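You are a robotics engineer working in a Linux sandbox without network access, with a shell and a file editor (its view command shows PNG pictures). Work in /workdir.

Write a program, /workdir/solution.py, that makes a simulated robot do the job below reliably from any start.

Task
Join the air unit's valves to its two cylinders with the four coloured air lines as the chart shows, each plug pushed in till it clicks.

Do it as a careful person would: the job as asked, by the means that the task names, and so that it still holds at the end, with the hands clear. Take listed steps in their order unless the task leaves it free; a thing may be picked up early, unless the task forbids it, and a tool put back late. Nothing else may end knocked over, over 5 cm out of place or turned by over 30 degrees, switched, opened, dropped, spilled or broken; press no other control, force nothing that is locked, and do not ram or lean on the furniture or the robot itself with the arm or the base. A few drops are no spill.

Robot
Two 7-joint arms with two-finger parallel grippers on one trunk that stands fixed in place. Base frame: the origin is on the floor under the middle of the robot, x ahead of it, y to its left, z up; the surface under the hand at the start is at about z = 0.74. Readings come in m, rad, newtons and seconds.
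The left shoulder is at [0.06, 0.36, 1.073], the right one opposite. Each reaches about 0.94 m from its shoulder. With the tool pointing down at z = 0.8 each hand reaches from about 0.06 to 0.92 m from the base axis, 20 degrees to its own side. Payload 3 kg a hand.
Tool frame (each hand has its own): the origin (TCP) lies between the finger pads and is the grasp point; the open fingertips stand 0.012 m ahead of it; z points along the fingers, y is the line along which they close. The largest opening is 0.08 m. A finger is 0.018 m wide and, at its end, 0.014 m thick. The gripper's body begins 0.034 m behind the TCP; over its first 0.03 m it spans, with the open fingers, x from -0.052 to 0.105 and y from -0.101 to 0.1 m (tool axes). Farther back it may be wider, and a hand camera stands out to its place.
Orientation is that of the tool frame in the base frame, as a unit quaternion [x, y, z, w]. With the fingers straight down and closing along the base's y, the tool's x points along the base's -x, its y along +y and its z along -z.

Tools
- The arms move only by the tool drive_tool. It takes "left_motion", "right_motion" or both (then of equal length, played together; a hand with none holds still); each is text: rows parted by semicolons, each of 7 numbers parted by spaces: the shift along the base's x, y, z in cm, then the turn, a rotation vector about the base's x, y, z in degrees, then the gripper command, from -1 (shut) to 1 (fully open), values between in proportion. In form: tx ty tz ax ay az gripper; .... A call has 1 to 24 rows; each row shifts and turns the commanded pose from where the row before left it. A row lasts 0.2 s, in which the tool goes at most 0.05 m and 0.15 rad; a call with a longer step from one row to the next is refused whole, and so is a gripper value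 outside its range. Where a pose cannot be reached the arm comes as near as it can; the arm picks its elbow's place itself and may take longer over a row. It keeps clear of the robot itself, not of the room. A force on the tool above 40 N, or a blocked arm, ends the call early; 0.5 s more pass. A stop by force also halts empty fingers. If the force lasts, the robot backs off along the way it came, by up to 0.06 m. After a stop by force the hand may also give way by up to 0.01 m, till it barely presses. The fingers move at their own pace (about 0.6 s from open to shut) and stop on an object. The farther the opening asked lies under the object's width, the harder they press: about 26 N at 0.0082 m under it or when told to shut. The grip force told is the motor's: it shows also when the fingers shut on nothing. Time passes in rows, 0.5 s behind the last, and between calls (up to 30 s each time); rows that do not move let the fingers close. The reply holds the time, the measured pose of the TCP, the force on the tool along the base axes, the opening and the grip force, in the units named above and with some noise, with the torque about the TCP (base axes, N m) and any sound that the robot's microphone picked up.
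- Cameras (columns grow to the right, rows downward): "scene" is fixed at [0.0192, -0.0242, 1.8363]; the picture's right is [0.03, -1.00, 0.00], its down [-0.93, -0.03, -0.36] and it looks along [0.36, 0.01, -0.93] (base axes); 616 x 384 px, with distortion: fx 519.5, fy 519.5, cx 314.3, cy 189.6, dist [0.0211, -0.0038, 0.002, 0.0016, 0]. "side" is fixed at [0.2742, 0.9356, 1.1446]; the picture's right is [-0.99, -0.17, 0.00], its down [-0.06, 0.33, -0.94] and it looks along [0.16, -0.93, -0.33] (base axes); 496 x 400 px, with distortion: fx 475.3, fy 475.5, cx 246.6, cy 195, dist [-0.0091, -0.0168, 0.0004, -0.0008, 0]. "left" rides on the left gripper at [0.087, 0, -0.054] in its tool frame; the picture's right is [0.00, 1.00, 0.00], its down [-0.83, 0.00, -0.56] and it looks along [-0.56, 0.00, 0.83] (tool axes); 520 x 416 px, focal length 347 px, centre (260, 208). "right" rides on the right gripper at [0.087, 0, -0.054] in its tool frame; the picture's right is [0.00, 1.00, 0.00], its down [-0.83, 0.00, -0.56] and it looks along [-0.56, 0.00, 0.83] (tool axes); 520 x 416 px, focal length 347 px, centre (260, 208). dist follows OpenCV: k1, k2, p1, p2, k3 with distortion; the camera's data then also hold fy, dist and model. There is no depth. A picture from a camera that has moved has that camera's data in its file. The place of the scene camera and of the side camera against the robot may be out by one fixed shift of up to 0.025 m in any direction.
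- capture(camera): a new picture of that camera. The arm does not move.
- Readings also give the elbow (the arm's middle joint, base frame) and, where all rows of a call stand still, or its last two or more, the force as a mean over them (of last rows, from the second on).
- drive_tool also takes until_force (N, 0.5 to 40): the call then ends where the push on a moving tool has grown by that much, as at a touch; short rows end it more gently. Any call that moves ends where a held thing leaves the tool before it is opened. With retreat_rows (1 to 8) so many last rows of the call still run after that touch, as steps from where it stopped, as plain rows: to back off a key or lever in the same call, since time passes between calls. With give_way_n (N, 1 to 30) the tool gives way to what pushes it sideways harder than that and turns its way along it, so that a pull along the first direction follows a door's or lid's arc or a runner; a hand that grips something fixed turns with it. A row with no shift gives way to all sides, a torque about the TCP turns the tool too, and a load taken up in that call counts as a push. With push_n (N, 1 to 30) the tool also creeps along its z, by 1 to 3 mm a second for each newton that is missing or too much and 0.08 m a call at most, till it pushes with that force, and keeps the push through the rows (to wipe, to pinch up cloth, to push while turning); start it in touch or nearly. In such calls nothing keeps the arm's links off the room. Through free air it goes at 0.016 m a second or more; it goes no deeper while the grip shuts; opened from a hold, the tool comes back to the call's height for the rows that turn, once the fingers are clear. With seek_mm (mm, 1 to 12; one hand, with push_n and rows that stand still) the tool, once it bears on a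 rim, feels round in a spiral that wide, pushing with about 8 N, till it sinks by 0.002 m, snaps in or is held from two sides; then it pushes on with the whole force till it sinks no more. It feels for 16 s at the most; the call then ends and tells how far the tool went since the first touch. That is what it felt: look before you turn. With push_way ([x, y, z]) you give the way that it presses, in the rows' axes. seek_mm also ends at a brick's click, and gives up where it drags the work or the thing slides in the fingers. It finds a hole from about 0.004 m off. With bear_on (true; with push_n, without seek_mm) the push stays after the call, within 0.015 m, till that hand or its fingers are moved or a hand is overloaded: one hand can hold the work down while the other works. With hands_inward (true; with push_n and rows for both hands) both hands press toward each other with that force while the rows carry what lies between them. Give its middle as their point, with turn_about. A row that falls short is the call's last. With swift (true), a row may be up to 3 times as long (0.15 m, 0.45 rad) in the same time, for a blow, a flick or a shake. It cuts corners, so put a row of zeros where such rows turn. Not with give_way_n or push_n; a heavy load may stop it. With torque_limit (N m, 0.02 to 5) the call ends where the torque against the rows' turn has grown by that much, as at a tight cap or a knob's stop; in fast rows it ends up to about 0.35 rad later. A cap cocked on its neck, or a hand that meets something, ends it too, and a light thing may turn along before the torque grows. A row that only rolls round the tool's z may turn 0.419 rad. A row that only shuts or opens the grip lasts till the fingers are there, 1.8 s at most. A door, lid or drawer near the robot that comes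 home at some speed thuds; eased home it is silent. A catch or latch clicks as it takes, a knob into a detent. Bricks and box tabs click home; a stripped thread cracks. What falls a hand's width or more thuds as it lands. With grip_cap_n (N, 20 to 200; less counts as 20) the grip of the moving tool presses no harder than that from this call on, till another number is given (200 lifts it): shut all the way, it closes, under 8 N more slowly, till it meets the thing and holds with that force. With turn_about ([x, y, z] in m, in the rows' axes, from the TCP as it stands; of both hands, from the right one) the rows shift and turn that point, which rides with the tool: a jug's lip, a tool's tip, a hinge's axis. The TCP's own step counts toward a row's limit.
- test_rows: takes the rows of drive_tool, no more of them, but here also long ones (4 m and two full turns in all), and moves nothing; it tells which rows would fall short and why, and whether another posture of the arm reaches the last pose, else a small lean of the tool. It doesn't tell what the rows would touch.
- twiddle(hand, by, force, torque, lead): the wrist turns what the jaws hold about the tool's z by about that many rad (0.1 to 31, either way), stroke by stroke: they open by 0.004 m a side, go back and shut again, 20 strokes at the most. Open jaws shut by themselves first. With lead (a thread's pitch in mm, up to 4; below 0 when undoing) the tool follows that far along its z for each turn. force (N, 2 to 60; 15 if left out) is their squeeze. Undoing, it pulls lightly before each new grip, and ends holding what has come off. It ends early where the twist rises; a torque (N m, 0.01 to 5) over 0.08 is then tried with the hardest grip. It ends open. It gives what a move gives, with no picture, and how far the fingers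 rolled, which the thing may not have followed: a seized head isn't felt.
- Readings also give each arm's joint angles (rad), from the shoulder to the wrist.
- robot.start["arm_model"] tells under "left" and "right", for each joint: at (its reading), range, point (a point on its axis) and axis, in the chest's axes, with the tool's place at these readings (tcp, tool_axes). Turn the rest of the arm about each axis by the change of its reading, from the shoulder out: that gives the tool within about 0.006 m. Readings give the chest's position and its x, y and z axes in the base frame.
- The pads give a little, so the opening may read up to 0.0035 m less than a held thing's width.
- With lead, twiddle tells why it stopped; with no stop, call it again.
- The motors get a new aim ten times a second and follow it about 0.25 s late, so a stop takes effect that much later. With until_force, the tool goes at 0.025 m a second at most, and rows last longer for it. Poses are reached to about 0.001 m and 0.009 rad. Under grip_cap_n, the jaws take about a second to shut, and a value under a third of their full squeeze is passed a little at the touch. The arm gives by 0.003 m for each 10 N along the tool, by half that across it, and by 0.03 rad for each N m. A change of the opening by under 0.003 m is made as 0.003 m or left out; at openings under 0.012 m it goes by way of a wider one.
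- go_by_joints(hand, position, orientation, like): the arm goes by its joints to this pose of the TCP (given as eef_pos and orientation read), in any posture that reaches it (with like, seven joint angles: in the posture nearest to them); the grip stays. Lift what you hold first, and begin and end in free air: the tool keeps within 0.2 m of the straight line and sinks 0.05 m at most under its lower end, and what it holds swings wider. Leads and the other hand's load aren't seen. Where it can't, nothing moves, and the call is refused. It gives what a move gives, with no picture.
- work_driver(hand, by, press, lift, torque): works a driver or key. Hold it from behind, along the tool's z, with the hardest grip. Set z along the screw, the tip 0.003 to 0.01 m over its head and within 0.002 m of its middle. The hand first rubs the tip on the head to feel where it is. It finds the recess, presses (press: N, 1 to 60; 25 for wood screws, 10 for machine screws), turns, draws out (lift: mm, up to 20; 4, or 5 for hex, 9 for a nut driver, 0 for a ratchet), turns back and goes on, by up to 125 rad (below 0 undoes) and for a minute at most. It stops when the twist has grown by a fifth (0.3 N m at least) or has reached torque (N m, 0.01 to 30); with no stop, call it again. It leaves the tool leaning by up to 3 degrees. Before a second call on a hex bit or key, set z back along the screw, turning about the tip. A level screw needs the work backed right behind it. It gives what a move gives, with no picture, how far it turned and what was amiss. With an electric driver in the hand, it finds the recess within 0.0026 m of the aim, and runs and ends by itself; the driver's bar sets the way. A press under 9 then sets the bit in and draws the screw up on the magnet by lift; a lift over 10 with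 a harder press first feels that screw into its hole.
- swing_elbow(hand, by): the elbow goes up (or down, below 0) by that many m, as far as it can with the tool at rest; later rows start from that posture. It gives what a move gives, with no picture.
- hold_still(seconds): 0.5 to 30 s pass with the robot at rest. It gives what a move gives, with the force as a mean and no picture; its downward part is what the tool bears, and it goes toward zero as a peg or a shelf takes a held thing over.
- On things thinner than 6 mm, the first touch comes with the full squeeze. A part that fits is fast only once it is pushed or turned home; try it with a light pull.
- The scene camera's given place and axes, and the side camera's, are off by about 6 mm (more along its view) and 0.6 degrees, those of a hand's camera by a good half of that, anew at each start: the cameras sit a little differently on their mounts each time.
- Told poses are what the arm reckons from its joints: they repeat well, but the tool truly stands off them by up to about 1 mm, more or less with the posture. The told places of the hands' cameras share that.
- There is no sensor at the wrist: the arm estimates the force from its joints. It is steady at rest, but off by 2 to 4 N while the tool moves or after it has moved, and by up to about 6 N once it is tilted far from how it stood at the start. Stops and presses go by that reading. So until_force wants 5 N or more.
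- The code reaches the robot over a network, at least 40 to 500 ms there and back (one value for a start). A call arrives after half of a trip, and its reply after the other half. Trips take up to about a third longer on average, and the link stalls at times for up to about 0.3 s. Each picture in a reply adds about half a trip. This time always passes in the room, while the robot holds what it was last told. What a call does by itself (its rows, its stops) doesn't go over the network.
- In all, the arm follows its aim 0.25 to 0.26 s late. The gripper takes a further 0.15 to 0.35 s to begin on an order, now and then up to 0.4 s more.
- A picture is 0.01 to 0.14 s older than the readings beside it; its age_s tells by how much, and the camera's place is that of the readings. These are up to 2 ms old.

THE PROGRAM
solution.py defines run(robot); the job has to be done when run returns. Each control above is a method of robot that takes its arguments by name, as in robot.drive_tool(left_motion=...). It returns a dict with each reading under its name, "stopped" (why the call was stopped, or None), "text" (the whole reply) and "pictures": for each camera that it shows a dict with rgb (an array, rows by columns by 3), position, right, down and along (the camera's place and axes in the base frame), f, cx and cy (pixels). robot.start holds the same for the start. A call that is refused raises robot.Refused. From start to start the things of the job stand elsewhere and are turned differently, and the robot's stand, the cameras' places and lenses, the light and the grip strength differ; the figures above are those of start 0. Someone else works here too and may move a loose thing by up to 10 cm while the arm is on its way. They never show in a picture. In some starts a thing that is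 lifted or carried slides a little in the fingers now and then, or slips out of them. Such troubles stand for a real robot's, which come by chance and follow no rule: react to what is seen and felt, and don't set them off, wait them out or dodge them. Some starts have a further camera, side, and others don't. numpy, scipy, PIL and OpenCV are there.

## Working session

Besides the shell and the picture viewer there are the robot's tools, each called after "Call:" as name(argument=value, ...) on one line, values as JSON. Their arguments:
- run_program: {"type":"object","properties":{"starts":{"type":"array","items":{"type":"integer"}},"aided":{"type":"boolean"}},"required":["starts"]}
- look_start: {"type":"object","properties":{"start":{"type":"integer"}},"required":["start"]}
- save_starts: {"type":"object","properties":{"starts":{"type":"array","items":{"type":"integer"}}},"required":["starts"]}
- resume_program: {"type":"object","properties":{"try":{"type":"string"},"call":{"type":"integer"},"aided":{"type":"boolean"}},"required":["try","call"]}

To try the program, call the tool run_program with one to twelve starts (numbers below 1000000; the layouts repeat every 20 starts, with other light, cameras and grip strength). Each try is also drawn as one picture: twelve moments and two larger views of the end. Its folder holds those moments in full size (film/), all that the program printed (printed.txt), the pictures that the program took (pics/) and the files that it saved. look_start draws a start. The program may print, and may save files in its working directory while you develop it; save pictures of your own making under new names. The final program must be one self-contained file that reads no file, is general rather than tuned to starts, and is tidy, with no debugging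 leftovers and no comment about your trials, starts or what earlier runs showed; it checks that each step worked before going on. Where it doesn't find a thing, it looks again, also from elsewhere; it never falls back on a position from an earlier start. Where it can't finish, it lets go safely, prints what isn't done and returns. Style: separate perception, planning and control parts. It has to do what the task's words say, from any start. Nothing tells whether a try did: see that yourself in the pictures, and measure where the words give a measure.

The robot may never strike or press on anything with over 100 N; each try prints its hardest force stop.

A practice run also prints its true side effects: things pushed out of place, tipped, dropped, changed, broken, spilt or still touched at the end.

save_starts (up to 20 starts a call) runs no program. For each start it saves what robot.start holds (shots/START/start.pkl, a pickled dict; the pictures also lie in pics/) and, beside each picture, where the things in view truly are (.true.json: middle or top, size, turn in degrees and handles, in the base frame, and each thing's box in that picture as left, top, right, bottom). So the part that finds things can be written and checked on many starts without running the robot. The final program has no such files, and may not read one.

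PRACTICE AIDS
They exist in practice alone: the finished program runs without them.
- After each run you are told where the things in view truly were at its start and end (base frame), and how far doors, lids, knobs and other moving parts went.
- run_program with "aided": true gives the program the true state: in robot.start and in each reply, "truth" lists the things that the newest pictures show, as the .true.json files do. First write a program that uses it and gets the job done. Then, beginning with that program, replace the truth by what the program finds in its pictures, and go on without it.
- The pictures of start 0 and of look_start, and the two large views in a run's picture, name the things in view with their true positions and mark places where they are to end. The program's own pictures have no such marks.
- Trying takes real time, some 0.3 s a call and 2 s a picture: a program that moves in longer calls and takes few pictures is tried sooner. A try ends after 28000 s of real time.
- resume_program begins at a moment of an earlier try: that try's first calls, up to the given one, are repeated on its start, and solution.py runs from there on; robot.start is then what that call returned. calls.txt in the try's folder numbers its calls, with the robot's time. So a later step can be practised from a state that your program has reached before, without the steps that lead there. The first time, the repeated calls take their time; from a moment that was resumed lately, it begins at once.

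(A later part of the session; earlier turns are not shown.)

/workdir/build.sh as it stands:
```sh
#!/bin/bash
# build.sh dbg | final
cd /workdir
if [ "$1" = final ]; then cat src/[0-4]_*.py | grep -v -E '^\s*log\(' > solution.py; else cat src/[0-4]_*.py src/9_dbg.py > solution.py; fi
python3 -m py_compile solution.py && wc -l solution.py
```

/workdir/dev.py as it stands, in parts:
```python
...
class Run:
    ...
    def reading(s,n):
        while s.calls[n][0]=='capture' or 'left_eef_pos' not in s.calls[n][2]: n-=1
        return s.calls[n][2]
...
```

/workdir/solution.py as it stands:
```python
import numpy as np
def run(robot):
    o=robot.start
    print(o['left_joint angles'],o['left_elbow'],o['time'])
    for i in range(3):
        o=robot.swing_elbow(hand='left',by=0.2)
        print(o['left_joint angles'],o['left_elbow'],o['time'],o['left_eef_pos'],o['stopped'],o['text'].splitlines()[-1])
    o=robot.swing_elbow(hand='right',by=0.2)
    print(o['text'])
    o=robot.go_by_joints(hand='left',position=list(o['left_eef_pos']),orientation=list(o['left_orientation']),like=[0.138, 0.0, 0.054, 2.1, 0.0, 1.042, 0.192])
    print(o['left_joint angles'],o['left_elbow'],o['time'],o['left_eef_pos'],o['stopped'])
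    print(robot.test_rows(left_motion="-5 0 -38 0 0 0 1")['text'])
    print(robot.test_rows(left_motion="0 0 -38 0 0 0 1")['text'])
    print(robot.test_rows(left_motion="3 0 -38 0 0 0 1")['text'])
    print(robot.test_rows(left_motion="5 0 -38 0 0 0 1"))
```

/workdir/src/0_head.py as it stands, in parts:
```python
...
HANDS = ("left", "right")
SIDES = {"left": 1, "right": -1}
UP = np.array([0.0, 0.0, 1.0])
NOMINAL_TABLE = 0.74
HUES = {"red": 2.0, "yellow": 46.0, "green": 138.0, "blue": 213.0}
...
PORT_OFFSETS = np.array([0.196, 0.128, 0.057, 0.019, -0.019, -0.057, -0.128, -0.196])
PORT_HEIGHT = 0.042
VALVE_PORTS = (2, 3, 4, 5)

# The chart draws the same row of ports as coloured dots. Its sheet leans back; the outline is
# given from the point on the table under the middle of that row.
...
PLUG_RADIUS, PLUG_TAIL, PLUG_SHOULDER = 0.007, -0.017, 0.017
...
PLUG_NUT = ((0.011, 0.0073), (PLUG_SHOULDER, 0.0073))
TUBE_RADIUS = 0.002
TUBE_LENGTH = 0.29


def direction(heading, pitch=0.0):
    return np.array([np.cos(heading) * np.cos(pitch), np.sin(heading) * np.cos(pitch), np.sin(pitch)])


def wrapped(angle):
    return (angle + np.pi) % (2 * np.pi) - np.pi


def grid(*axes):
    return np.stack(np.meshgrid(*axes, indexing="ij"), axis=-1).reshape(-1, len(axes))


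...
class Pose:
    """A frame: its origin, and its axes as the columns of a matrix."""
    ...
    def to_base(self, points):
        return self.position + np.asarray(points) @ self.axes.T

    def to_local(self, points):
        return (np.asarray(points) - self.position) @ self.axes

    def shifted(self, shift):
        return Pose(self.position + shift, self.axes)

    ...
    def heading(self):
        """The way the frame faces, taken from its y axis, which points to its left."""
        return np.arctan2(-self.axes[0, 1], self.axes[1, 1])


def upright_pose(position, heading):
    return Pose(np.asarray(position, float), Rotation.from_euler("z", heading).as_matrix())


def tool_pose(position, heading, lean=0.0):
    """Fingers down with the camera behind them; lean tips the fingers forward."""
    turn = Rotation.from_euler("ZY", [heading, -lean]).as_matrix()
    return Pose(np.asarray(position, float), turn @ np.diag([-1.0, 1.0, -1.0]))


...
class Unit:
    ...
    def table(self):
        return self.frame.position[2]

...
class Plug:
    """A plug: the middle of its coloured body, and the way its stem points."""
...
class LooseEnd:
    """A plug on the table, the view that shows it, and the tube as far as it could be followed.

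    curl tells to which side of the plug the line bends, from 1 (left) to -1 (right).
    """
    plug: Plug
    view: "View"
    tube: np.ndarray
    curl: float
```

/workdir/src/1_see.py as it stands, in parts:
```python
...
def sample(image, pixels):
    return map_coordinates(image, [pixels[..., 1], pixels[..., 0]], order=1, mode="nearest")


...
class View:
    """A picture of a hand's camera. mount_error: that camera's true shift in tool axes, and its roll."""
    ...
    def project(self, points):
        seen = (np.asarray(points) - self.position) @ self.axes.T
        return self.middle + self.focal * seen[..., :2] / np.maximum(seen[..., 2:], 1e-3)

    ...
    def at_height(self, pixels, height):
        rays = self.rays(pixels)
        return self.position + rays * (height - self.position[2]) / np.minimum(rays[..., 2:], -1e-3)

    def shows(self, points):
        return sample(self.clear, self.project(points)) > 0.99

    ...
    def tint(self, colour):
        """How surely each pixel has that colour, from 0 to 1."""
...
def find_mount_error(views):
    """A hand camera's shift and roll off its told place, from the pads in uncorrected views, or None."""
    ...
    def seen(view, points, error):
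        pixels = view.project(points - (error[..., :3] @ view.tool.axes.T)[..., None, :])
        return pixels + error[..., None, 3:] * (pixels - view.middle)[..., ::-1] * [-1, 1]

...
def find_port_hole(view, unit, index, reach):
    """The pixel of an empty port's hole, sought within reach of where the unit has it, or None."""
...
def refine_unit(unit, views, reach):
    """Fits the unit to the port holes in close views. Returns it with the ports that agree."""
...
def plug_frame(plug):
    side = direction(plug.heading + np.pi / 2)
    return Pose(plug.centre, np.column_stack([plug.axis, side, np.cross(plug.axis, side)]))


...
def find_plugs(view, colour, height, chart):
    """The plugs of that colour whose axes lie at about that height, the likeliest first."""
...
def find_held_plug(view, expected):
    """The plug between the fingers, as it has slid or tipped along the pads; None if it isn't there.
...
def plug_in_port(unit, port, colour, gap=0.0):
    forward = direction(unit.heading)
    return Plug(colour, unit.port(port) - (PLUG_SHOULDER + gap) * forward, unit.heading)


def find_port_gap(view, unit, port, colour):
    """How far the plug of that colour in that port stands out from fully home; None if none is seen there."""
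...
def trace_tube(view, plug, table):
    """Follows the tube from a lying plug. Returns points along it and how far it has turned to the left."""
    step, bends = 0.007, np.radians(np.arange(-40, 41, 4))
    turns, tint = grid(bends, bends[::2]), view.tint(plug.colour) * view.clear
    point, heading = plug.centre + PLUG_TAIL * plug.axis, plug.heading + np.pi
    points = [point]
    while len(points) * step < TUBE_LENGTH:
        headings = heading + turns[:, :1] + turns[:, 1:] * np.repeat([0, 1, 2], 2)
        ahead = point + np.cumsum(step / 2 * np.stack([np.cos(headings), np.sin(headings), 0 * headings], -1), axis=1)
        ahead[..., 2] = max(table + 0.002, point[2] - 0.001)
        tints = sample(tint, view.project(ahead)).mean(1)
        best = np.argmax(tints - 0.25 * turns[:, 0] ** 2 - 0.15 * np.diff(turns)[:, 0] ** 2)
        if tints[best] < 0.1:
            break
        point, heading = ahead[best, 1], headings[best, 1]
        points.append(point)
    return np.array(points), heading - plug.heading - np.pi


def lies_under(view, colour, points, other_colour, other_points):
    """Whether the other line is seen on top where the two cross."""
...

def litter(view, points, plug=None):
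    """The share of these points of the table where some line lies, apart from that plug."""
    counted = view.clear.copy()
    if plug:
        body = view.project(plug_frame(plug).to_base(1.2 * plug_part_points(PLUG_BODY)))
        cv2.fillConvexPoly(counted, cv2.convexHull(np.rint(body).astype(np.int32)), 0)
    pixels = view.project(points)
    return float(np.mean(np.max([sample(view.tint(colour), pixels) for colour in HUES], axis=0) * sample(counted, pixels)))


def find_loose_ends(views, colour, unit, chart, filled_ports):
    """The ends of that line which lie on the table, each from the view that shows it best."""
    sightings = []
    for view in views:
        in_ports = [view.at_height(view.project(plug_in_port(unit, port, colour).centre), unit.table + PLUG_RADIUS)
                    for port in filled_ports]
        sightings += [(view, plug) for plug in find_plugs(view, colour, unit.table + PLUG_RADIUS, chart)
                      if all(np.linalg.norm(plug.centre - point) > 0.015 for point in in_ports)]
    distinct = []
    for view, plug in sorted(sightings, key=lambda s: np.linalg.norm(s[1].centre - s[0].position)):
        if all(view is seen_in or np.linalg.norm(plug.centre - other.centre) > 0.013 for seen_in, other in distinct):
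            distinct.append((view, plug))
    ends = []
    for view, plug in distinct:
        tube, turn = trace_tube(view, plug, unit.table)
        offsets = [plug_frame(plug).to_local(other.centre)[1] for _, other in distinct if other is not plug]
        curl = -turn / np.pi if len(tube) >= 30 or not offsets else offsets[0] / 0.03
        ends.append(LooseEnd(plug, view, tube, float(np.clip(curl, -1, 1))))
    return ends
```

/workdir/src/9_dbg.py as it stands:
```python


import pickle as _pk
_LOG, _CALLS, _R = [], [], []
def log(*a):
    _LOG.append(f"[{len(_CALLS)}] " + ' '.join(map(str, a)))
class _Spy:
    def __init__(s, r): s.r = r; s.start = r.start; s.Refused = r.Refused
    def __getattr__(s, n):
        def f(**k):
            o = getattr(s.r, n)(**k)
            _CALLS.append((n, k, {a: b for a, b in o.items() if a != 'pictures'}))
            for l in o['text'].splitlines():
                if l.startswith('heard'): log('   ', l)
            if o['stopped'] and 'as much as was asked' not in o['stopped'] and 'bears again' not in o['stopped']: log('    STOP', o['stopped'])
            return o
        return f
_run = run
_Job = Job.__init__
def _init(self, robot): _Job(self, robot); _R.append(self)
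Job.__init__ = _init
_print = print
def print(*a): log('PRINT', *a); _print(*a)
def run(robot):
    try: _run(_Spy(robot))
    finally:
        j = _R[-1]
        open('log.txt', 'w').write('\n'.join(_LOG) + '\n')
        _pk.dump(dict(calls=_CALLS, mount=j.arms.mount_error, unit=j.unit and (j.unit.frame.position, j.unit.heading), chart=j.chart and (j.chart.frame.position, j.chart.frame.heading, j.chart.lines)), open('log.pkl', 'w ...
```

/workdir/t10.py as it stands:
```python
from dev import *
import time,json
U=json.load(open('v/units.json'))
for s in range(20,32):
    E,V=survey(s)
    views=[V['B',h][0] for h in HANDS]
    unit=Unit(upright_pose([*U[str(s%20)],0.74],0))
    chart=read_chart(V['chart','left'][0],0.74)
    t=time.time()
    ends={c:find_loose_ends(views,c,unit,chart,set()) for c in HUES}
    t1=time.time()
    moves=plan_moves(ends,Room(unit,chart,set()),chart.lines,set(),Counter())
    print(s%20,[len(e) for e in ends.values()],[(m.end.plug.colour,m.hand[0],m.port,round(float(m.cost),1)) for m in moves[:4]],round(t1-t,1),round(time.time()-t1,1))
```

```bash
cd /workdir && cp -r src v/src_011 && python3 - <<'E'
import re
def sub(path,old,new):
    s=open(path).read(); assert s.count(old)==1,(path,old,s.count(old)); open(path,'w').write(s.replace(old,new))
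H,S,P,A,J=[f'src/{n}.py' for n in ('0_head','1_see','2_plan','3_act','4_job')]

# ---------------- head
sub(H,'''VALVE_PORTS = (2, 3, 4, 5)
''','''VALVE_PORTS = (2, 3, 4, 5)
TABLE_DEPTH = 0.235             # from the ports to the table's front edge
''')
sub(H,'''TUBE_RADIUS = 0.002
TUBE_LENGTH = 0.29
''','''TUBE_RADIUS = 0.002
TUBE_LENGTH = 0.29
TRACE_STEP = 0.007
''')
sub(H,'''    curl: float

''','''    curl: float


@dataclass(frozen=True)
class TubeSpot:
    """A place where a tube lies on the table. It runs on at that heading, for the length rest, to a loose plug."""
    colour: str
    point: np.ndarray
    heading: float
    rest: float
    view: "View"

''')

# ---------------- see
sub(S,'''    """Follows the tube from a lying plug. Returns points along it and how far it has turned to the left."""
    step, bends = 0.007, np.radians(np.arange(-40, 41, 4))''','''    """Follows the tube from a plug. Returns points along it and how far it has turned to the left."""
    step, bends = TRACE_STEP, np.radians(np.arange(-40, 41, 4))''')
sub(S,"ahead[..., 2] = max(table + 0.002, point[2] - 0.001)","ahead[..., 2] = max(table + TUBE_RADIUS, point[2] - 0.003)")
sub(S,'''def litter(view, points, plug=None):
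    """The share of these points of the table where some line lies, apart from that plug."""''','''def litter(view, points, plug=None, colours=tuple(HUES)):
    """The share of these points of the table where a line of those colours lies, apart from that plug."""''')
sub(S,'''    return float(np.mean(np.max([sample(view.tint(colour), pixels) for colour in HUES], axis=0) * sample(counted, pixels)))''',
'''    tints = np.max([sample(view.tint(colour), pixels) for colour in colours], axis=0)
    return float(np.mean(tints * sample(counted, pixels)))''')
sub(S,'''    sightings = []
    for view in views:
        in_ports = [view.at_height(view.project(plug_in_port(unit, port, colour).centre), unit.table + PLUG_RADIUS)
                    for port in filled_ports]
        sightings += [(view, plug) for plug in find_plugs(view, colour, unit.table + PLUG_RADIUS, chart)
                      if all(np.linalg.norm(plug.centre - point) > 0.015 for point in in_ports)]
''','''    height, sightings = unit.table + PLUG_RADIUS, []
    seated = [plug_in_port(unit, port, colour).centre for port in filled_ports.intersection(chart.lines[colour])]
    for view in views:
        for plug in find_plugs(view, colour, height, chart):
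            on_table = unit.frame.to_local(plug.centre)[0] > -TABLE_DEPTH
            if on_table and all(np.linalg.norm(plug.centre - view.at_height(view.project(centre), height)) > 0.015
                                and np.linalg.norm(plug.centre - centre) < TUBE_LENGTH + 0.05 for centre in seated):
                sightings.append((view, plug))
''')
open(S,'a').write('''
def find_tube_spots(views, colour, unit, chart, filled_ports, ends):
    """Places where that line's tube lies on the table, followed from its loose ends and from its seated plug."""
    traces = [(end.view, end.tube, True) for end in ends]
    for port in filled_ports.intersection(chart.lines[colour]):
        seated = plug_in_port(unit, port, colour)
        traces.append(max(((view, trace_tube(view, seated, unit.table)[0], False) for view in views),
                          key=lambda trace: len(trace[1])))
    spots = []
    for view, points, from_loose_end in traces:
        for index in range(3, len(points) - 1, 2):
            x, _, z = unit.frame.to_local(points[index])
            way = (points[index + 1] - points[index - 1]) * (-1 if from_loose_end else 1)
            rest = (index * TRACE_STEP if from_loose_end else TUBE_LENGTH - index * TRACE_STEP) - PLUG_TAIL
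            if x > 0.012 - TABLE_DEPTH and z < 2 * TUBE_RADIUS:
                spots.append(TubeSpot(colour, points[index], np.arctan2(way[1], way[0]), rest, view))
    return spots

''')
s=open(S).read().replace("    return ends\n\n\ndef","    return ends\n\ndef").replace("    return ends\n\ndef","    return ends\n\n\ndef"); open(S,'w').write(s)
E
cat > src/2_plan.py <<'E'

# ======================================================================================
# Planning
# ======================================================================================

SHOULDER = np.array([0.06, 0.36, 1.073])
WRIST = np.array([0.0, 0.0, -0.207])    # in tool axes
WRIST_OFFSET = 0.088                    # from there toward the shoulder, to where the forearm ends

LEAN = np.radians(6)                    # lifts the gripper's front over the valves' buttons
STEEP_LEAN = np.radians(17)             # for a plug that lies close under the ports
BACK_LEAN = np.radians(-16)             # for a plug that lies close to the shoulder
HOVER = 0.09
HANG_HEIGHT = 0.37                      # a line held at this height hangs free of the table
HANGING_LENGTH = 0.334                  # and at this one its other plug just touches

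# The unit's left half as blocks on the table: (x from, x to, y from, y to, top).
UNIT_BLOCKS = ((-0.022, 0.088, 0.0, 0.25, 0.004), (0.009, 0.057, 0.115, 0.21, 0.055), (0.022, 0.042, 0.21, 0.24, 0.04),
               (0.009, 0.085, 0.0, 0.078, 0.056), (0.022, 0.05, 0.0, 0.076, 0.087))
CHART_BLOCKS = ((-0.11, 0.16, -0.22, 0.22, 0.07), (-0.06, 0.16, -0.22, 0.22, 0.14),
                (-0.02, 0.16, -0.22, 0.22, 0.21), (0.02, 0.16, -0.22, 0.22, 0.28))


# ---- Room to move ---------------------------------------------------------------------

def wrist_heading(hand, pose):
    """The tool's heading, counted the way round that the wrist can turn, and what is left of its range."""
    x, y, _ = pose.position - SHOULDER * [1, SIDES[hand], 1]
    middle = np.arctan2(y, x) - SIDES[hand] * np.radians(45)
    turn = wrapped(pose.heading - middle)
    return middle + turn, np.radians(155) - abs(turn)


def strain(hand, *poses):
    """How badly these poses suit the arm: it grows as the arm is stretched or folded, to infinity out of reach."""
    x, y, z = (np.array([pose.to_base(WRIST) for pose in poses]) - SHOULDER * [1, SIDES[hand], 1]).T
    outward = np.hypot(x, y) - WRIST_OFFSET
    longest, shortest = np.hypot(outward, z).max(), np.hypot(outward, np.maximum(z, 0)).min()
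    if longest > 0.705 or shortest < 0.185 or any(wrist_heading(hand, pose)[1] < 0 for pose in poses):
        return np.inf
    return 2 * longest + 50 * max(0.0, 0.215 - shortest)


def poses_between(hand, start, end, spacing):
    """Evenly spaced poses from start to end."""
    swing = (wrist_heading(hand, end)[0] - wrist_heading(hand, start)[0]) * UP
    tilt = (Rotation.from_rotvec(-swing) * Rotation.from_matrix(end.axes @ start.axes.T)).as_rotvec()
    shift = end.position - start.position
    count = int(np.ceil(max(np.linalg.norm(shift) / spacing, np.linalg.norm(swing + tilt) / 0.125, 1)))
    return [Pose(start.position + share * shift,
                 (Rotation.from_rotvec(share * swing) * Rotation.from_rotvec(share * tilt)).as_matrix() @ start.axes)
            for share in np.linspace(0, 1, count + 1)]


def hand_underside(opening):
    """Points on the fingers, the gripper's body, its camera and the wrist, in tool axes."""
    def sheet(x_from, x_to, half_width, z):
        return grid(np.linspace(x_from, x_to, int((x_to - x_from) / 0.008) + 2),
                    np.linspace(-half_width, half_width, int(half_width / 0.004) + 2), [z])

    finger = np.vstack([grid([-0.009, 0, 0.009], [0, 0.007, 0.014], [0.012]), grid([-0.011, 0.011], [0.018], [-0.005]),
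                        grid([-0.012, 0.012], [0.025], [-0.02])]) + [0, opening / 2, 0]
    wrist = [[0.09 * np.cos(a), 0.09 * np.sin(a), z] for a in np.arange(0, 6.2, 0.3) for z in (-0.1, -0.2)]
    return np.vstack([finger, finger * [1, -1, 1], sheet(-0.032, 0.032, 0.102, -0.034),
                      sheet(-0.052, -0.036, 0.04, -0.04), sheet(0.065, 0.105, 0.025, -0.036), wrist])


class Room:
    """What the hands must keep off: the unit, the plugs in its ports and the chart."""

    def __init__(self, unit, chart, filled_ports):
        self.unit, self.chart, self.filled_ports = unit, chart, filled_ports
        blocks = [*UNIT_BLOCKS, *[(x0, x1, -y1, -y0, top) for x0, x1, y0, y1, top in UNIT_BLOCKS]]
        blocks += [(0.0, 0.009, y - 0.009, y + 0.009, 0.051) for y in PORT_OFFSETS]
        blocks += [(-0.036, 0.0, y - 0.0075, y + 0.0075, 0.0495) for y in PORT_OFFSETS[sorted(filled_ports)]]
        self.solids = [(unit.frame, np.array(blocks))] + ([(chart.frame, np.array(CHART_BLOCKS))] if chart else [])

    def distance(self, points):
        """From the nearest of these points to the nearest block; below 0 inside one."""
        nearest = np.inf
        for frame, blocks in self.solids:
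            x, y, z = frame.to_local(points).T[..., None]
            gaps = np.stack([np.maximum(blocks[:, 0] - x, x - blocks[:, 1]),
                             np.maximum(blocks[:, 2] - y, y - blocks[:, 3]), z - blocks[:, 4]])
            nearest = min(nearest, (np.linalg.norm(np.maximum(gaps, 0), axis=0) + np.minimum(gaps.max(0), 0)).min())
        return nearest

    def clearance(self, pose, opening):
        return self.distance(pose.to_base(hand_underside(opening)))

    def spot(self, x, y, z, heading=0.0, lean=LEAN):
        """A pose of the tool, given in the unit's frame."""
        return tool_pose(self.unit.frame.to_base([x, y, z]), self.unit.heading + heading, lean)

    def parking(self, hand):
        """Where a hand waits, out of the other one's way."""
        return self.spot(-0.12, 0.52 * SIDES[hand], HANG_HEIGHT, lean=0.0)

    def raised(self, pose, height):
        return pose.shifted(max(0.0, self.unit.table + height - pose.position[2]) * UP)

    def route(self, hand, start, end):
        """Up, across and down, no higher than it has to be."""
        for height in (0.075, 0.12, 0.2, HANG_HEIGHT):
            across = [self.raised(start, height), self.raised(end, height)]
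            if all(self.clearance(pose, 0.04) > 0.012 for pose in poses_between(hand, *across, 0.02)):
                break
        return [*across, end]

    def seated_port(self, colour):
        """The port that holds one plug of that line, or None."""
        return next((port for port in self.chart.lines[colour] if port in self.filled_ports), None)


# ---- Grasps ---------------------------------------------------------------------------

@dataclass(frozen=True)
class Grasp:
    """A pose of the tool at a lying plug. grip is the TCP in the plug's frame."""
    pose: Pose
    lean: float
    grip: np.ndarray
    opening: float
    cost: float


def swept_by_fingers(pose, opening):
    """Points of the table that the fingers come down on and sweep as they shut."""
    points = grid(np.linspace(-0.01, 0.01, 9), np.linspace(0.006, opening / 2 + 0.015, 10), [0.012])
    return pose.to_base(np.vstack([points, points * [1, -1, 1]]))


def plan_grasp(hand, plug, view, room, backward=False):
    """The best way to take a lying plug, or None.

    The fingers may come down askew, as the plug turns into line when they shut.
    """
    grasps = []
    for skew, lean in grid(np.radians([0, -12, 12, -24, 24, -36, 36]), [LEAN, STEEP_LEAN, BACK_LEAN]):
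        fingertips = 0.012 * np.cos(lean) + 0.009 * abs(np.sin(lean))
        grip = np.array([0.012 * skew ** 2 - 0.002, 0.0, fingertips + 0.0022 - PLUG_RADIUS])
        pose = tool_pose(plug_frame(plug).to_base(grip), plug.heading + skew + backward * np.pi, lean)
        if strain(hand, pose) == np.inf:
            continue
        for play in (0.012, 0.007):
            opening = play + 2 * (PLUG_RADIUS / np.cos(skew) + 0.009 * abs(np.tan(skew)))
            clearance = room.clearance(pose, opening)
            if clearance > 0.001:
                cost = (abs(skew) + 4 * abs(lean - LEAN) + 5 * (lean < 0) + 30 * (0.012 - play)
                        + 200 * max(0.0, 0.007 - clearance) + 12 * litter(view, swept_by_fingers(pose, opening), plug))
                grasps.append(Grasp(pose, lean, grip, opening, cost))
    return min(grasps, key=lambda grasp: grasp.cost, default=None)


def held_plug(tool, grasp, colour):
    """Where the plug is if the tool still holds it as it was grasped."""
    return Plug(colour, upright_pose(tool.position, tool.heading).to_base(-grasp.grip), tool.heading)


def seating_pose(room, port, tool, grasp, plug):
    """The tool's pose with the held plug home in that port; None if the plug has slid or tipped too far."""
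    grip = plug_frame(plug).to_local(tool.position)
    pose = tool_pose(plug_frame(plug_in_port(room.unit, port, plug.colour)).to_base(grip), room.unit.heading,
                     grasp.lean - np.clip(plug.pitch, -np.radians(8), grasp.lean - np.radians(3)))
    firm = np.linalg.norm(grip - grasp.grip) < 0.0045 and -np.radians(10) < plug.pitch < np.radians(6)
    return pose if firm and room.clearance(pose, 2 * PLUG_RADIUS) > 0.001 else None


# ---- Carrying a line ------------------------------------------------------------------

def lifting_route(room, grasp):
    """Draws a line away from the unit's end and up, till it hangs, then to the front of the unit."""
    x, y, _ = room.unit.frame.to_local(grasp.position)
    if x < -0.07:
        return [grasp.shifted(0.05 * UP), room.spot(max(x, -0.1), y, HANG_HEIGHT)]
    clear = np.sign(y) * max(abs(y), 0.37)
    return [grasp.shifted(0.05 * UP), Pose(room.spot(x, clear, 0.12).position, grasp.axes),
            room.spot(min(x, 0.08), clear, HANG_HEIGHT), room.spot(-0.07, clear, HANG_HEIGHT)]


def landing_route(room, first, second):
    """Lowers a hanging line before its first port so that its other plug comes to lie before the second.

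    That plug meets the table between the second pose and the third, and is then tipped over nose forward.
    """
    span = PORT_OFFSETS[second] - PORT_OFFSETS[first]
    aside = np.sign(span) * np.interp(abs(span), [0.07, 0.18], [0.08, 0.15])
    y = PORT_OFFSETS[first]
    return [*(room.spot(-0.065, y + aside, z) for z in (HANG_HEIGHT, HANGING_LENGTH + 0.007, HANGING_LENGTH - 0.012)),
            room.spot(-0.11, y + 0.9 * aside, 0.3), room.spot(-0.15, y + 0.75 * aside, 0.215, lean=-LEAN),
            room.spot(-0.15, y, 0.095, lean=-LEAN)]


def landing_zone(room, first, second):
    """Points of the table that the line will cover as it comes down."""
    near, far = PORT_OFFSETS[first], PORT_OFFSETS[second]
    far += np.sign(far - near) * 0.07
    return room.unit.frame.to_base(grid(np.linspace(-0.19, -0.06, 8), np.linspace(near, far, 12), [0.0]))


def free_spot(room, hand, views, colour, point, heading=0.0):
    """A bare place of the table before the unit and near that point, where a plug of that line can be laid."""
    y, port = np.clip(room.unit.frame.to_local(point)[1], -0.2, 0.2), room.seated_port(colour)
    if port is not None:
        y = np.clip(y, PORT_OFFSETS[port] - 0.13, PORT_OFFSETS[port] + 0.13)
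    patch = grid(np.linspace(-0.04, 0.04, 21), np.linspace(-0.04, 0.04, 21), [0.0])
    others = [other for other in HUES if other != colour]

    def cost(spot):
        pose = room.spot(*spot, heading)
        return (40 * max(litter(view, pose.position + patch, colours=others) for view in views)
                + 6 * abs(spot[1] - y) + 10 * abs(spot[0] + 0.13) + min(strain(hand, pose), 10))

    return min(grid([-0.1, -0.13, -0.16], y + np.arange(-0.09, 0.091, 0.03), [0.0]), key=cost)


# ---- What to do next ------------------------------------------------------------------

@dataclass(frozen=True)
class Carry:
    """Take this end with this hand to this port, or with no port to a free spot."""
    end: LooseEnd
    hand: str
    backward: bool
    port: object
    cost: float

    @property
    def key(self):
        return self.end.plug.colour, self.hand, self.backward, self.port


@dataclass(frozen=True)
class Drag:
    """Pinch a tube at the first pose and draw it to the second, which brings its plug to where it can be taken."""
    OPENING = 0.02
    spot: TubeSpot
    hand: str
    start: Pose
    end: Pose
    cost: float

    @property
    def key(self):
        return self.spot.colour, self.hand, round(self.spot.rest / 0.03)


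def plan_carries(colour, ends, room):
    """All ways to take a plug of that line. ends holds each colour's loose ends."""
    others = [end for other in ends if other != colour for end in ends[other]]
    buried = any(lies_under(own.view, colour, own.tube, other.plug.colour, other.tube)
                 for own in ends[colour] for other in others)
    ports, carries = room.chart.lines[colour], []
    for end, hand, backward in product(ends[colour], HANDS, (False, True)):
        grasp = plan_grasp(hand, end.plug, end.view, room, backward)
        if grasp is None:
            continue
        options = {None: (9, [])}
        for port, other_port in (ports, ports[::-1]):
            if backward or grasp.lean < 0 or port in room.filled_ports:
                continue
            options[port] = (0, [room.spot(x, PORT_OFFSETS[port], PORT_HEIGHT) for x in (-0.055, -0.02)])
            if other_port not in room.filled_ports:
                options[port] = (3 + landing_cost(end, others, room, port, other_port),
                                 options[port][1] + landing_route(room, port, other_port))
        carries += [Carry(end, hand, backward, port, cost + grasp.cost + 2.5 * buried + strain(hand, grasp.pose, *poses))
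                    for port, (cost, poses) in options.items()]
    return [carry for carry in carries if carry.cost < np.inf]


def landing_cost(end, others, room, first, second):
    """Counts against a line curling the wrong way, other lines in the way, and a long line laid before a short one.

    A line that itself lies before the unit is better taken early.
    """
    wrong_curl = (1 - end.curl * np.sign(PORT_OFFSETS[second] - PORT_OFFSETS[first])) / 2
    zone = landing_zone(room, first, second)[:, None, :2]
    in_the_way = any(np.linalg.norm(zone - other.tube[:, :2], axis=2).min() < 0.025 for other in others)
    covers = any(port not in room.filled_ports for port in range(min(first, second) + 1, max(first, second)))
    x, y, _ = room.unit.frame.to_local(end.plug.centre)
    before_unit = x < 0 and abs(y) < 0.24
    return 4 * wrong_curl + 3 * in_the_way + 2.5 * covers + 0.6 * (first not in VALVE_PORTS) - 1.2 * before_unit


def plan_drags(spots, room, views):
    """All ways to draw a line by one of these spots of its tube, till its loose plug lies in the open."""
    drags, unit = [], room.unit
    for spot, hand in product(spots, HANDS):
        seated = room.seated_port(spot.colour)
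        if seated is None:
            side, toward = np.sign(unit.frame.to_local(spot.point)[1]), spot.point
        else:
            side = np.sign(PORT_OFFSETS[list(room.chart.lines[spot.colour])].mean() - PORT_OFFSETS[seated])
            toward = unit.port(seated) + side * TUBE_LENGTH * unit.frame.axes[:, 1]
        heading = unit.heading + side * np.interp(spot.rest, [0.05, 0.13], np.radians([50, 90]))
        goal = (unit.frame.to_base(free_spot(room, hand, views, spot.colour, toward))
                - min(spot.rest, 0.09) * direction(heading) + 0.016 * UP)
        if seated is not None:
            tail = plug_frame(plug_in_port(unit, seated, spot.colour)).to_base([PLUG_TAIL, 0, 0])
            if np.linalg.norm(goal - tail) > TUBE_LENGTH - spot.rest:
                continue
        others, turn = [other for other in HUES if other != spot.colour], wrapped(heading - spot.heading)
        for skew, half_turn in grid(np.radians([0, -30, 30]), [0, np.pi]):
            start = tool_pose(spot.point + (0.012 - TUBE_RADIUS) * UP, spot.heading + skew + half_turn)
            end = tool_pose(goal, start.heading + turn)
            clearance = min(room.clearance(start, Drag.OPENING), room.clearance(end.shifted(0.006 * UP), Drag.OPENING))
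            if clearance > 0.002 and abs(wrist_heading(hand, end)[0] - wrist_heading(hand, start)[0] - turn) < 1:
                clutter = litter(spot.view, swept_by_fingers(start, Drag.OPENING), colours=others)
                cost = (3 if seated is not None else 9) + 15 * spot.rest + abs(skew) + 60 * clutter
                drags.append(Drag(spot, hand, start, end, cost + strain(hand, start, end)))
    return [drag for drag in drags if drag.cost < np.inf]


E
cat > src/3_act.py <<'E'
# ======================================================================================
# Control
# ======================================================================================

class Setback(Exception):
    """A step did not work; the message says what was seen or felt."""


def steps_along(hand, poses, spacing):
    """The (shift, turn) of each row that takes the hand through these poses."""
    path = poses[:1]
    for pose in poses[1:]:
        repeated = np.allclose(pose.position, path[-1].position) and np.allclose(pose.axes, path[-1].axes)
        if pose is poses[-1] or not repeated:
            path += poses_between(hand, path[-1], pose, spacing)[1:]
    return [np.r_[end.position - start.position, Rotation.from_matrix(end.axes @ start.axes.T).as_rotvec()]
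            for start, end in zip(path, path[1:])]


class Arms:
    """Both arms with their grippers, cameras and the microphone."""
    ROW_SECONDS = 0.2
    ROWS_PER_CALL = 24
    ROWS_PER_SWING = 6
    FULL_OPENING = 0.08

    def __init__(self, robot):
        self.robot = robot
        self.reading = robot.start
        self.asked_opening = {hand: self.FULL_OPENING for hand in HANDS}
        self.mount_error = {hand: np.zeros(4) for hand in HANDS}
        self.clicks = self.pops = 0

    def pose(self, hand):
        return Pose(np.array(self.reading[f"{hand}_eef_pos"]),
                    Rotation.from_quat(self.reading[f"{hand}_orientation"]).as_matrix())

    def opening(self, hand):
        return self.reading[f"{hand}_opening"]

    def snapshot(self, hand):
        """A new picture with the readings that belong to it."""
        return self.robot.capture(camera=hand)["pictures"][hand], self.pose(hand), self.opening(hand)

    def look(self, hand):
        return View(*self.snapshot(hand), self.mount_error[hand])

    def command(self, control, **arguments):
        """Calls one of the robot's controls, and keeps its readings and what was heard."""
        try:
            self.reading = control(**arguments)
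        except self.robot.Refused as refusal:
            raise Setback(f"a move was refused: {refusal}") from refusal
        heard = " ".join(line for line in self.reading["text"].splitlines() if line.startswith("heard"))
        self.clicks += "snap" in heard or "click" in heard
        self.pops += "pop" in heard

    def drive(self, steps, **options):
        """Plays each hand's steps, all hands together. Returns why that ended early, or None."""
        count = max(map(len, steps.values()))
        for first in range(0, count, self.ROWS_PER_CALL):
            motions = {}
            for hand, own in steps.items():
                rows = (own + [np.zeros(6)] * count)[first:min(first + self.ROWS_PER_CALL, count)]
                grip = 2 * self.asked_opening[hand] / self.FULL_OPENING - 1
                motions[f"{hand}_motion"] = "; ".join(
                    " ".join(f"{value:.4f}" for value in (*row[:3] * 100, *np.degrees(row[3:]), grip)) for row in rows)
            self.command(self.robot.drive_tool, **motions, **options)
            if self.reading["stopped"]:
                return self.reading["stopped"]
        return None

    def follow(self, routes, speed=0.22, settle=0, steady=False, **options):
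        """Takes each hand through its poses. Returns why that ended early, or None.

        With steady, each change of speed is spread over one swing of a hanging line, which keeps it calm.
        """
        steps = {}
        for hand, route in routes.items():
            own = steps_along(hand, [self.pose(hand), *route], speed * self.ROW_SECONDS)
            if steady:
                spread = np.ones(self.ROWS_PER_SWING) / self.ROWS_PER_SWING
                own = list(np.apply_along_axis(np.convolve, 0, np.array(own), spread))
            steps[hand] = own + [np.zeros(6)] * settle
        return self.drive(steps, **options)

    def go(self, routes, **options):
        """Like follow, for hands that have to arrive."""
        stopped = self.follow(routes, **options)
        for hand, route in routes.items():
            miss = np.linalg.norm(self.pose(hand).position - route[-1].position)
            if stopped or miss > 0.008:
                raise Setback(f"the {hand} hand ended {miss:.3f} m short ({stopped or 'no stop was told'})")

    def set_opening(self, hand, opening):
        self.asked_opening[hand] = opening
        self.drive({hand: [np.zeros(6)] * 3})

    def push(self, hand, way, force):
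        """Presses that way, feeling round for a hole, till the tool sinks no more."""
        self.drive({hand: [np.zeros(6)] * 3}, push_n=force, seek_mm=5, push_way=[float(part) for part in way])

    def raise_elbow(self, hand):
        """Brings back an elbow that has swung aside, where it would come to meet the trunk."""
        if abs(self.reading[f"{hand}_joint angles"][4]) > 0.4:
            self.command(self.robot.swing_elbow, hand=hand, by=0.2)

    def unwind(self, hand, pose):
        """Goes to that pose by the joints, in the posture nearest to the one at the start."""
        self.command(self.robot.go_by_joints, hand=hand, position=pose.position.tolist(),
                     orientation=Rotation.from_matrix(pose.axes).as_quat().tolist(),
                     like=list(self.robot.start[f"{hand}_joint angles"]))


E
cat > src/4_job.py <<'E'
# ======================================================================================
# The job
# ======================================================================================

class Job:
    MOST_ROUNDS = 32
    MOST_REPEATS = 4
    # Where the left hand looks from, the right one opposite: (x, y, height, lean in degrees).
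    UNIT_LOOKOUTS = ((0.33, 0.30, 0.36, 0), (0.40, 0.18, 0.36, 0), (0.28, 0.18, 0.40, -5), (0.48, 0.25, 0.38, 0))
    LINE_LOOKOUTS = ((-0.14, 0.28, 0.39, -4), (-0.14, 0.46, 0.36, -14), (-0.08, 0.17, 0.33, -16), (0.02, 0.42, 0.36, -6))
    CHART_LOOKOUTS = ((-0.05, 0.0, 0.41, 22), (0.0, 0.06, 0.40, 16), (-0.1, -0.06, 0.38, 26), (-0.1, 0.05, 0.43, 20))
    PORT_LOOKOUT = (-0.01, 0.15, 0.19, 0)

    def __init__(self, robot):
        self.arms = Arms(robot)
        self.unit = self.chart = None
        self.views = []
        self.held = {}
        self.filled_ports, self.ajar_ports = set(), set()
        self.tries = Counter()

    @property
    def room(self):
        return Room(self.unit, self.chart, self.filled_ports)

    def open_lines(self):
        return {colour: ports for colour, ports in self.chart.lines.items() if not self.filled_ports >= set(ports)}

    def colour_at(self, port):
        return next(colour for colour, ports in self.chart.lines.items() if port in ports)

    def do(self):
        self.find_unit()
        self.measure_unit()
        self.read_chart()
        for _ in range(self.MOST_ROUNDS):
            try:
                if not self.take_a_step():
                    break
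            except Setback as setback:
                print(f"Setback: {setback}")
                self.recover()
        self.park()

    def take_a_step(self):
        """Does the next thing. Tells whether there may be more to do."""
        pressable = [port for port in sorted(self.ajar_ports) if self.tries["press", port] < 2]
        if pressable:
            self.press_again(pressable[0])
        elif self.open_lines():
            move = self.choose_move()
            if move is None:
                self.tries["search"] += 1
                return self.tries["search"] < 2
            self.tries[move.key] += 1
            (self.carry if isinstance(move, Carry) else self.drag)(move)
        else:
            self.inspect(self.look_with_both(*self.PORT_LOOKOUT))
            return bool(self.open_lines()) or any(self.tries["press", port] < 2 for port in self.ajar_ports)
        return True

    def choose_move(self):
        """The best move that has not failed too often, or None. Tubes are dragged where plugs can't be taken."""
        ends, room, moves = self.find_lines(), self.room, []
        for colour in ends:
            carries = plan_carries(colour, ends, room)
            moves += carries
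            if not carries or sum(self.tries[key] for key in {carry.key for carry in carries}) >= 2:
                spots = find_tube_spots(self.views, colour, self.unit, self.chart, self.filled_ports, ends[colour])
                moves += plan_drags(spots, room, self.views)
        moves = [move for move in moves if self.tries[move.key] < self.MOST_REPEATS]
        log('moves', [(*m.key, round(float(m.cost), 1)) for m in sorted(moves, key=lambda m: m.cost + 0.6 * self.tries[m.key] ** 2)[:4]])
        return min(moves, key=lambda move: move.cost + 0.6 * self.tries[move.key] ** 2, default=None)

    def unfinished(self):
        """What is not done, in words."""
        if self.chart is None:
            return ["no line is joined"]
        return [f"the {self.colour_at(port)} plug is not {'fully ' * (port in self.ajar_ports)}in {name}"
                for port, name in enumerate(PORT_NAMES) if port not in self.filled_ports or port in self.ajar_ports]

    # ---- Getting about ----------------------------------------------------------------

    def travel(self, targets, **options):
        self.arms.go({hand: self.room.route(hand, self.arms.pose(hand), target) for hand, target in targets.items()},
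                     **options)

    def travel_alone(self, hand, target):
        """Takes this hand there while the other one goes out of its way."""
        other = HANDS[hand == "left"]
        self.travel({hand: target, other: self.room.parking(other)}, settle=1)

    def look_with_both(self, x, y, height, lean):
        self.travel({hand: self.room.spot(x, y * SIDES[hand], height, lean=np.radians(lean)) for hand in HANDS}, settle=1)
        return [self.arms.look(hand) for hand in HANDS]

    def park(self):
        """Takes both hands clear of the work; an arm that can't get there along a line goes by its joints."""
        for hand in sorted(HANDS, key=lambda hand: -SIDES[hand] * self.arms.pose(hand).position[1]):
            try:
                self.travel({hand: self.room.parking(hand)})
            except Setback:
                self.arms.follow({hand: [self.room.raised(self.arms.pose(hand), HANG_HEIGHT)]})
                self.arms.unwind(hand, self.room.parking(hand))

    def recover(self):
        """Frees the hands and looks at what is in the ports."""
        try:
            self.let_go()
            self.park()
            self.inspect(self.look_with_both(*self.PORT_LOOKOUT))
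        except Setback as setback:
            print(f"Setback: {setback}")

    # ---- Looking ----------------------------------------------------------------------

    def find_unit(self):
        arms = self.arms
        snapshots = {hand: [arms.snapshot(hand)] for hand in HANDS}
        for x, y, height, lean in self.UNIT_LOOKOUTS:
            arms.go({hand: [tool_pose([x, y * SIDES[hand], NOMINAL_TABLE + height], 0.0, np.radians(lean))]
                     for hand in HANDS}, settle=1)
            errors = {}
            for hand in HANDS:
                snapshots[hand].append(arms.snapshot(hand))
                errors[hand] = find_mount_error([View(*snapshot, np.zeros(4)) for snapshot in snapshots[hand]])
            arms.mount_error.update({hand: error for hand, error in errors.items() if error is not None})
            self.unit = find_unit([View(*snapshots[hand][-1], arms.mount_error[hand]) for hand in HANDS]) or self.unit
            if self.unit and all(error is not None for error in errors.values()):
                return
        if self.unit is None:
            raise Setback("the air unit was not found")

    def measure_unit(self):
        for x, y, height in ((-0.05, 0.15, 0.15), (-0.03, 0.17, 0.12), (-0.07, 0.16, 0.18)):
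            views = self.look_with_both(x, y, height, 0)
            unit, ports = refine_unit(self.unit, views, 0.012)
            unit, ports = refine_unit(unit, views, 0.004)
            log('unit', self.unit.frame.position.round(4), '->', unit.frame.position.round(4), round(np.degrees(unit.heading), 2), ports)
            if len(ports) >= 4:
                self.unit = unit
                return
        raise Setback("the unit's ports were not seen clearly")

    def read_chart(self):
        for hand, (x, y, height, lean) in product(HANDS, self.CHART_LOOKOUTS):
            self.travel_alone(hand, self.room.spot(x, y * SIDES[hand], height, lean=np.radians(lean)))
            self.chart = read_chart(self.arms.look(hand), self.unit.table)
            if self.chart:
                log('chart', self.unit.frame.to_local(self.chart.frame.position).round(3), round(np.degrees(self.chart.frame.heading)), self.chart.lines)
                return
        raise Setback("the chart could not be read")

    def find_lines(self):
        """The loose ends of each unfinished line."""
        self.views = []
        for lookout in self.LINE_LOOKOUTS:
            self.views += self.look_with_both(*lookout)
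            if lookout is self.LINE_LOOKOUTS[0]:
                for hand in HANDS:
                    self.arms.raise_elbow(hand)
            ends = {colour: find_loose_ends(self.views, colour, self.unit, self.chart, self.filled_ports)
                    for colour in self.open_lines()}
            log('ends', {c: [(*self.unit.frame.to_local(e.plug.centre)[:2].round(3).tolist(), round(np.degrees(e.plug.heading))) for e in E] for c, E in ends.items()})
            if all(len(ends[colour]) >= len(set(self.chart.lines[colour]) - self.filled_ports) for colour in ends):
                break
        return ends

    def inspect(self, views):
        """Notes the ports whose plugs these views show to be out again, or not quite home."""
        for port in sorted(self.filled_ports):
            gaps = [find_port_gap(view, self.unit, port, self.colour_at(port)) for view in views]
            gaps = [gap for gap in gaps if gap is not None]
            log('gap', port, np.round(np.array(gaps) * 1000, 1)) if any(v.shows([self.unit.port(port)])[0] for v in views) else 0
            if gaps and min(gaps) > (0.0025 if self.arms.pops else 0.004):
                self.ajar_ports.add(port)
            elif gaps:
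                self.ajar_ports.discard(port)
            elif any(find_port_hole(view, self.unit, port, 0.002) is not None for view in views):
                print(f"The plug has come out of {PORT_NAMES[port]}")
                self.filled_ports.remove(port)
                self.ajar_ports.discard(port)

    # ---- Handling one line ------------------------------------------------------------

    def carry(self, move):
        arms, hand, colour = self.arms, move.hand, move.end.plug.colour
        grasp = self.pick_up(move)
        if move.port is None or grasp.lean < 0:
            self.lay_down(hand, colour)
            return
        if self.room.seated_port(colour) is None:
            other_port, = set(self.chart.lines[colour]) - {move.port}
            over, near, touching, *tipping = landing_route(self.room, move.port, other_port)
            arms.go({hand: lifting_route(self.room, grasp.pose)}, speed=0.18, steady=True)
            arms.go({hand: [over, near]}, speed=0.2, steady=True)
            # Grazing the table stops the hanging plug's swing near its middle.
            arms.go({hand: [touching]}, speed=0.005)
            arms.go({hand: tipping}, speed=0.14, steady=True)
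        self.plug_in(hand, grasp, move.port)

    def pick_up(self, move):
        arms, hand, plug = self.arms, move.hand, move.end.plug
        grasp = plan_grasp(hand, plug, move.end.view, self.room, move.backward)
        arms.asked_opening[hand] = 0.04
        self.travel_alone(hand, tool_pose(grasp.pose.position + HOVER * UP, grasp.pose.heading, min(grasp.lean, LEAN)))
        view = arms.look(hand)
        near = [seen for seen in find_plugs(view, plug.colour, plug.centre[2], self.chart)
                if np.linalg.norm(seen.centre - plug.centre) < 0.015 and abs(wrapped(seen.heading - plug.heading)) < 0.5]
        grasp = plan_grasp(hand, near[0], view, self.room, move.backward) if near else None
        if grasp is None:
            raise Setback(f"from close by, the {plug.colour} plug is not where it can be taken")
        log('grasp', plug.colour, 'moved', (1000 * (near[0].centre - plug.centre)[:2]).round(1), 'skew', round(np.degrees(wrapped(grasp.pose.heading - near[0].heading))), 'lean', round(np.degrees(grasp.lean)), 'open', round(grasp.opening, 3), 'cost', round(grasp.cost, 2), 'clear', round(self.room.clearance(grasp.pose, grasp.opening), 4))
        self.take(hand, grasp.pose, grasp.opening, plug.colour)
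        self.check_grip(hand)
        return grasp

    def take(self, hand, pose, opening, colour):
        """Comes down to that pose, slowly at the end, and shuts the fingers."""
        arms = self.arms
        arms.asked_opening[hand] = opening
        arms.go({hand: [pose.shifted(0.025 * UP)]}, speed=0.12, settle=2)
        if not arms.follow({hand: [pose.shifted(0.004 * UP)]}, speed=0.025, until_force=8):
            arms.follow({hand: [pose]}, speed=0.007, until_force=6)
        log('down', bool(arms.reading['stopped']), (1000 * (arms.pose(hand).position - pose.position)).round(1))
        if arms.pose(hand).position[2] > pose.position[2] + 0.003:
            raise Setback(f"the hand met something on its way down to the {colour} line")
        self.held[hand] = colour
        arms.set_opening(hand, 0.0)

    def check_grip(self, hand):
        if not 0.01 < self.arms.opening(hand) < 0.015:
            raise Setback(f"the fingers are {self.arms.opening(hand):.4f} m apart, which is not a plug's width")

    def plug_in(self, hand, grasp, port):
        arms, forward, colour = self.arms, direction(self.unit.heading), self.colour_at(port)
        for _ in range(2):
            self.travel({hand: self.room.spot(-0.055, PORT_OFFSETS[port], 0.075, lean=grasp.lean)}, speed=0.12, settle=1)
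            self.check_grip(hand)
            plug = find_held_plug(arms.look(hand), held_plug(arms.pose(hand), grasp, colour))
            log('held', plug and ((1000 * (plug_frame(plug).to_local(arms.pose(hand).position) - grasp.grip)).round(1), round(float(np.degrees(plug.pitch)), 1)))
            seat = plug and seating_pose(self.room, port, arms.pose(hand), grasp, plug)
            if seat is None:
                raise Setback(f"the {colour} plug has slid between the fingers")
            arms.go({hand: [seat.shifted(-0.032 * forward), seat.shifted(-0.025 * forward)]}, speed=0.06, settle=2)
            if self.press(hand, seat):
                self.leave_in_port(hand, port)
                return
            arms.go({hand: [arms.pose(hand).shifted(-0.025 * forward)]}, speed=0.03)
        raise Setback(f"the {colour} plug did not click into {PORT_NAMES[port]}")

    def press(self, hand, seat):
        """Brings the held plug to a touch and pushes it on, harder once it is in the hole. Tells whether it clicked."""
        arms, forward, clicks = self.arms, direction(self.unit.heading), self.arms.clicks
        arms.follow({hand: [seat]}, speed=0.012, until_force=7)
        log('touch', (1000 * (arms.pose(hand).position - seat.position)).round(1), arms.clicks - clicks, bool(arms.reading['stopped']))
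        for force, most_left in ((22, np.inf), (30, 0.008)):
            if arms.clicks == clicks and (seat.position - arms.pose(hand).position) @ forward < most_left:
                self.check_grip(hand)
                arms.push(hand, forward, force)
                log('pushed', force, (1000 * (arms.pose(hand).position - seat.position)).round(1), arms.clicks - clicks)
        return arms.clicks > clicks

    def leave_in_port(self, hand, port):
        self.filled_ports.add(port)
        self.release(hand)
        self.travel({hand: self.room.spot(-0.01, PORT_OFFSETS[port], 0.15, lean=0.0)}, settle=2)
        self.inspect([self.arms.look(hand)])

    def press_again(self, port):
        """Takes hold of a plug that stands out of its port and pushes it home."""
        self.tries["press", port] += 1
        seat = self.room.spot(-PLUG_SHOULDER - 0.006, PORT_OFFSETS[port], PORT_HEIGHT + 0.005)
        hand = min(HANDS, key=lambda hand: strain(hand, seat))
        self.arms.asked_opening[hand] = 0.024
        self.travel_alone(hand, seat.shifted(0.05 * UP))
        self.take(hand, seat, 0.024, self.colour_at(port))
        self.check_grip(hand)
        self.arms.push(hand, direction(self.unit.heading), 30)
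        self.leave_in_port(hand, port)

    def drag(self, move):
        arms, hand = self.arms, move.hand
        arms.asked_opening[hand] = move.OPENING
        self.travel_alone(hand, move.start.shifted(0.06 * UP))
        self.take(hand, move.start, move.OPENING, move.spot.colour)
        log('pinch', move.spot.colour, self.unit.frame.to_local(move.start.position).round(3), round(np.degrees(move.start.heading)), self.unit.frame.to_local(move.end.position).round(3), round(np.degrees(move.end.heading)), 'rest', round(move.spot.rest, 3), 'opening', arms.opening(hand))
        if not 0.0005 < arms.opening(hand) < 0.005:
            raise Setback(f"the fingers are {arms.opening(hand):.4f} m apart, which is not a tube's width")
        halfway = poses_between(hand, move.start, move.end, 0.02)
        halfway = halfway[len(halfway) // 2].shifted(0.04 * UP)
        arms.follow({hand: [halfway, move.end.shifted(0.03 * UP), move.end.shifted(0.006 * UP)]},
                    speed=0.025, until_force=7)
        self.release(hand)

    def lay_down(self, hand, colour):
        arms, room = self.arms, self.room
        heading = arms.pose(hand).heading - self.unit.heading
        x, y, _ = free_spot(room, hand, self.views, colour, arms.pose(hand).position, heading)
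        spot = room.spot(x, y, PLUG_RADIUS + 0.011, heading, np.clip(arms.pose(hand).lean, BACK_LEAN, LEAN))
        self.travel({hand: spot.shifted(0.02 * UP)}, speed=0.12)
        arms.follow({hand: [spot]}, speed=0.02, until_force=6)
        self.release(hand)

    def release(self, hand):
        self.held.pop(hand, None)
        self.arms.set_opening(hand, 0.024)
        self.arms.go({hand: [self.arms.pose(hand).shifted(0.04 * UP)]}, speed=0.08)

    def let_go(self):
        """Frees the hands: a plug that is off the table is laid down, unless it is in a port."""
        for hand, colour in list(self.held.items()):
            x, y, z = self.unit.frame.to_local(self.arms.pose(hand).position)
            port = int(np.argmin(np.abs(PORT_OFFSETS - y)))
            if self.arms.opening(hand) < 0.009 or z < 0.025:
                self.release(hand)
            elif -0.028 < x < 0 and z < 0.06 and port in self.chart.lines[colour]:
                self.leave_in_port(hand, port)
            else:
                try:
                    self.lay_down(hand, colour)
                except Setback:
                    self.arms.follow({hand: [self.arms.pose(hand).shifted((0.02 - z) * UP)]}, speed=0.02, until_force=6)
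                    self.release(hand)


def run(robot):
    job = Job(robot)
    try:
        job.do()
    except Setback as setback:
        print(f"Stopped: {setback}")
    unfinished = job.unfinished()
    print("Not done: " + "; ".join(unfinished) if unfinished else "All four lines are joined as the chart shows.")
E
python3 - <<'E'
p='/workdir/src/0_head.py'; s=open(p).read()
s=s.replace('''        return np.arctan2(-self.axes[0, 1], self.axes[1, 1])
''','''        return np.arctan2(-self.axes[0, 1], self.axes[1, 1])

    @property
    def lean(self):
        """Of a tool: how far its fingers are tipped forward."""
        return np.arcsin(self.axes[:, 2] @ direction(self.heading))
''')
open(p,'w').write(s)
E
./build.sh dbg; cat t10.py
```

```text
1450 solution.py
from dev import *
import time,json
U=json.load(open('v/units.json'))
for s in range(20,32):
    E,V=survey(s)
    views=[V['B',h][0] for h in HANDS]
    unit=Unit(upright_pose([*U[str(s%20)],0.74],0))
    chart=read_chart(V['chart','left'][0],0.74)
    t=time.time()
    ends={c:find_loose_ends(views,c,unit,chart,set()) for c in HUES}
    t1=time.time()
    moves=plan_moves(ends,Room(unit,chart,set()),chart.lines,set(),Counter())
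    print(s%20,[len(e) for e in ends.values()],[(m.end.plug.colour,m.hand[0],m.port,round(float(m.cost),1)) for m in moves[:4]],round(t1-t,1),round(time.time()-t1,1))
```

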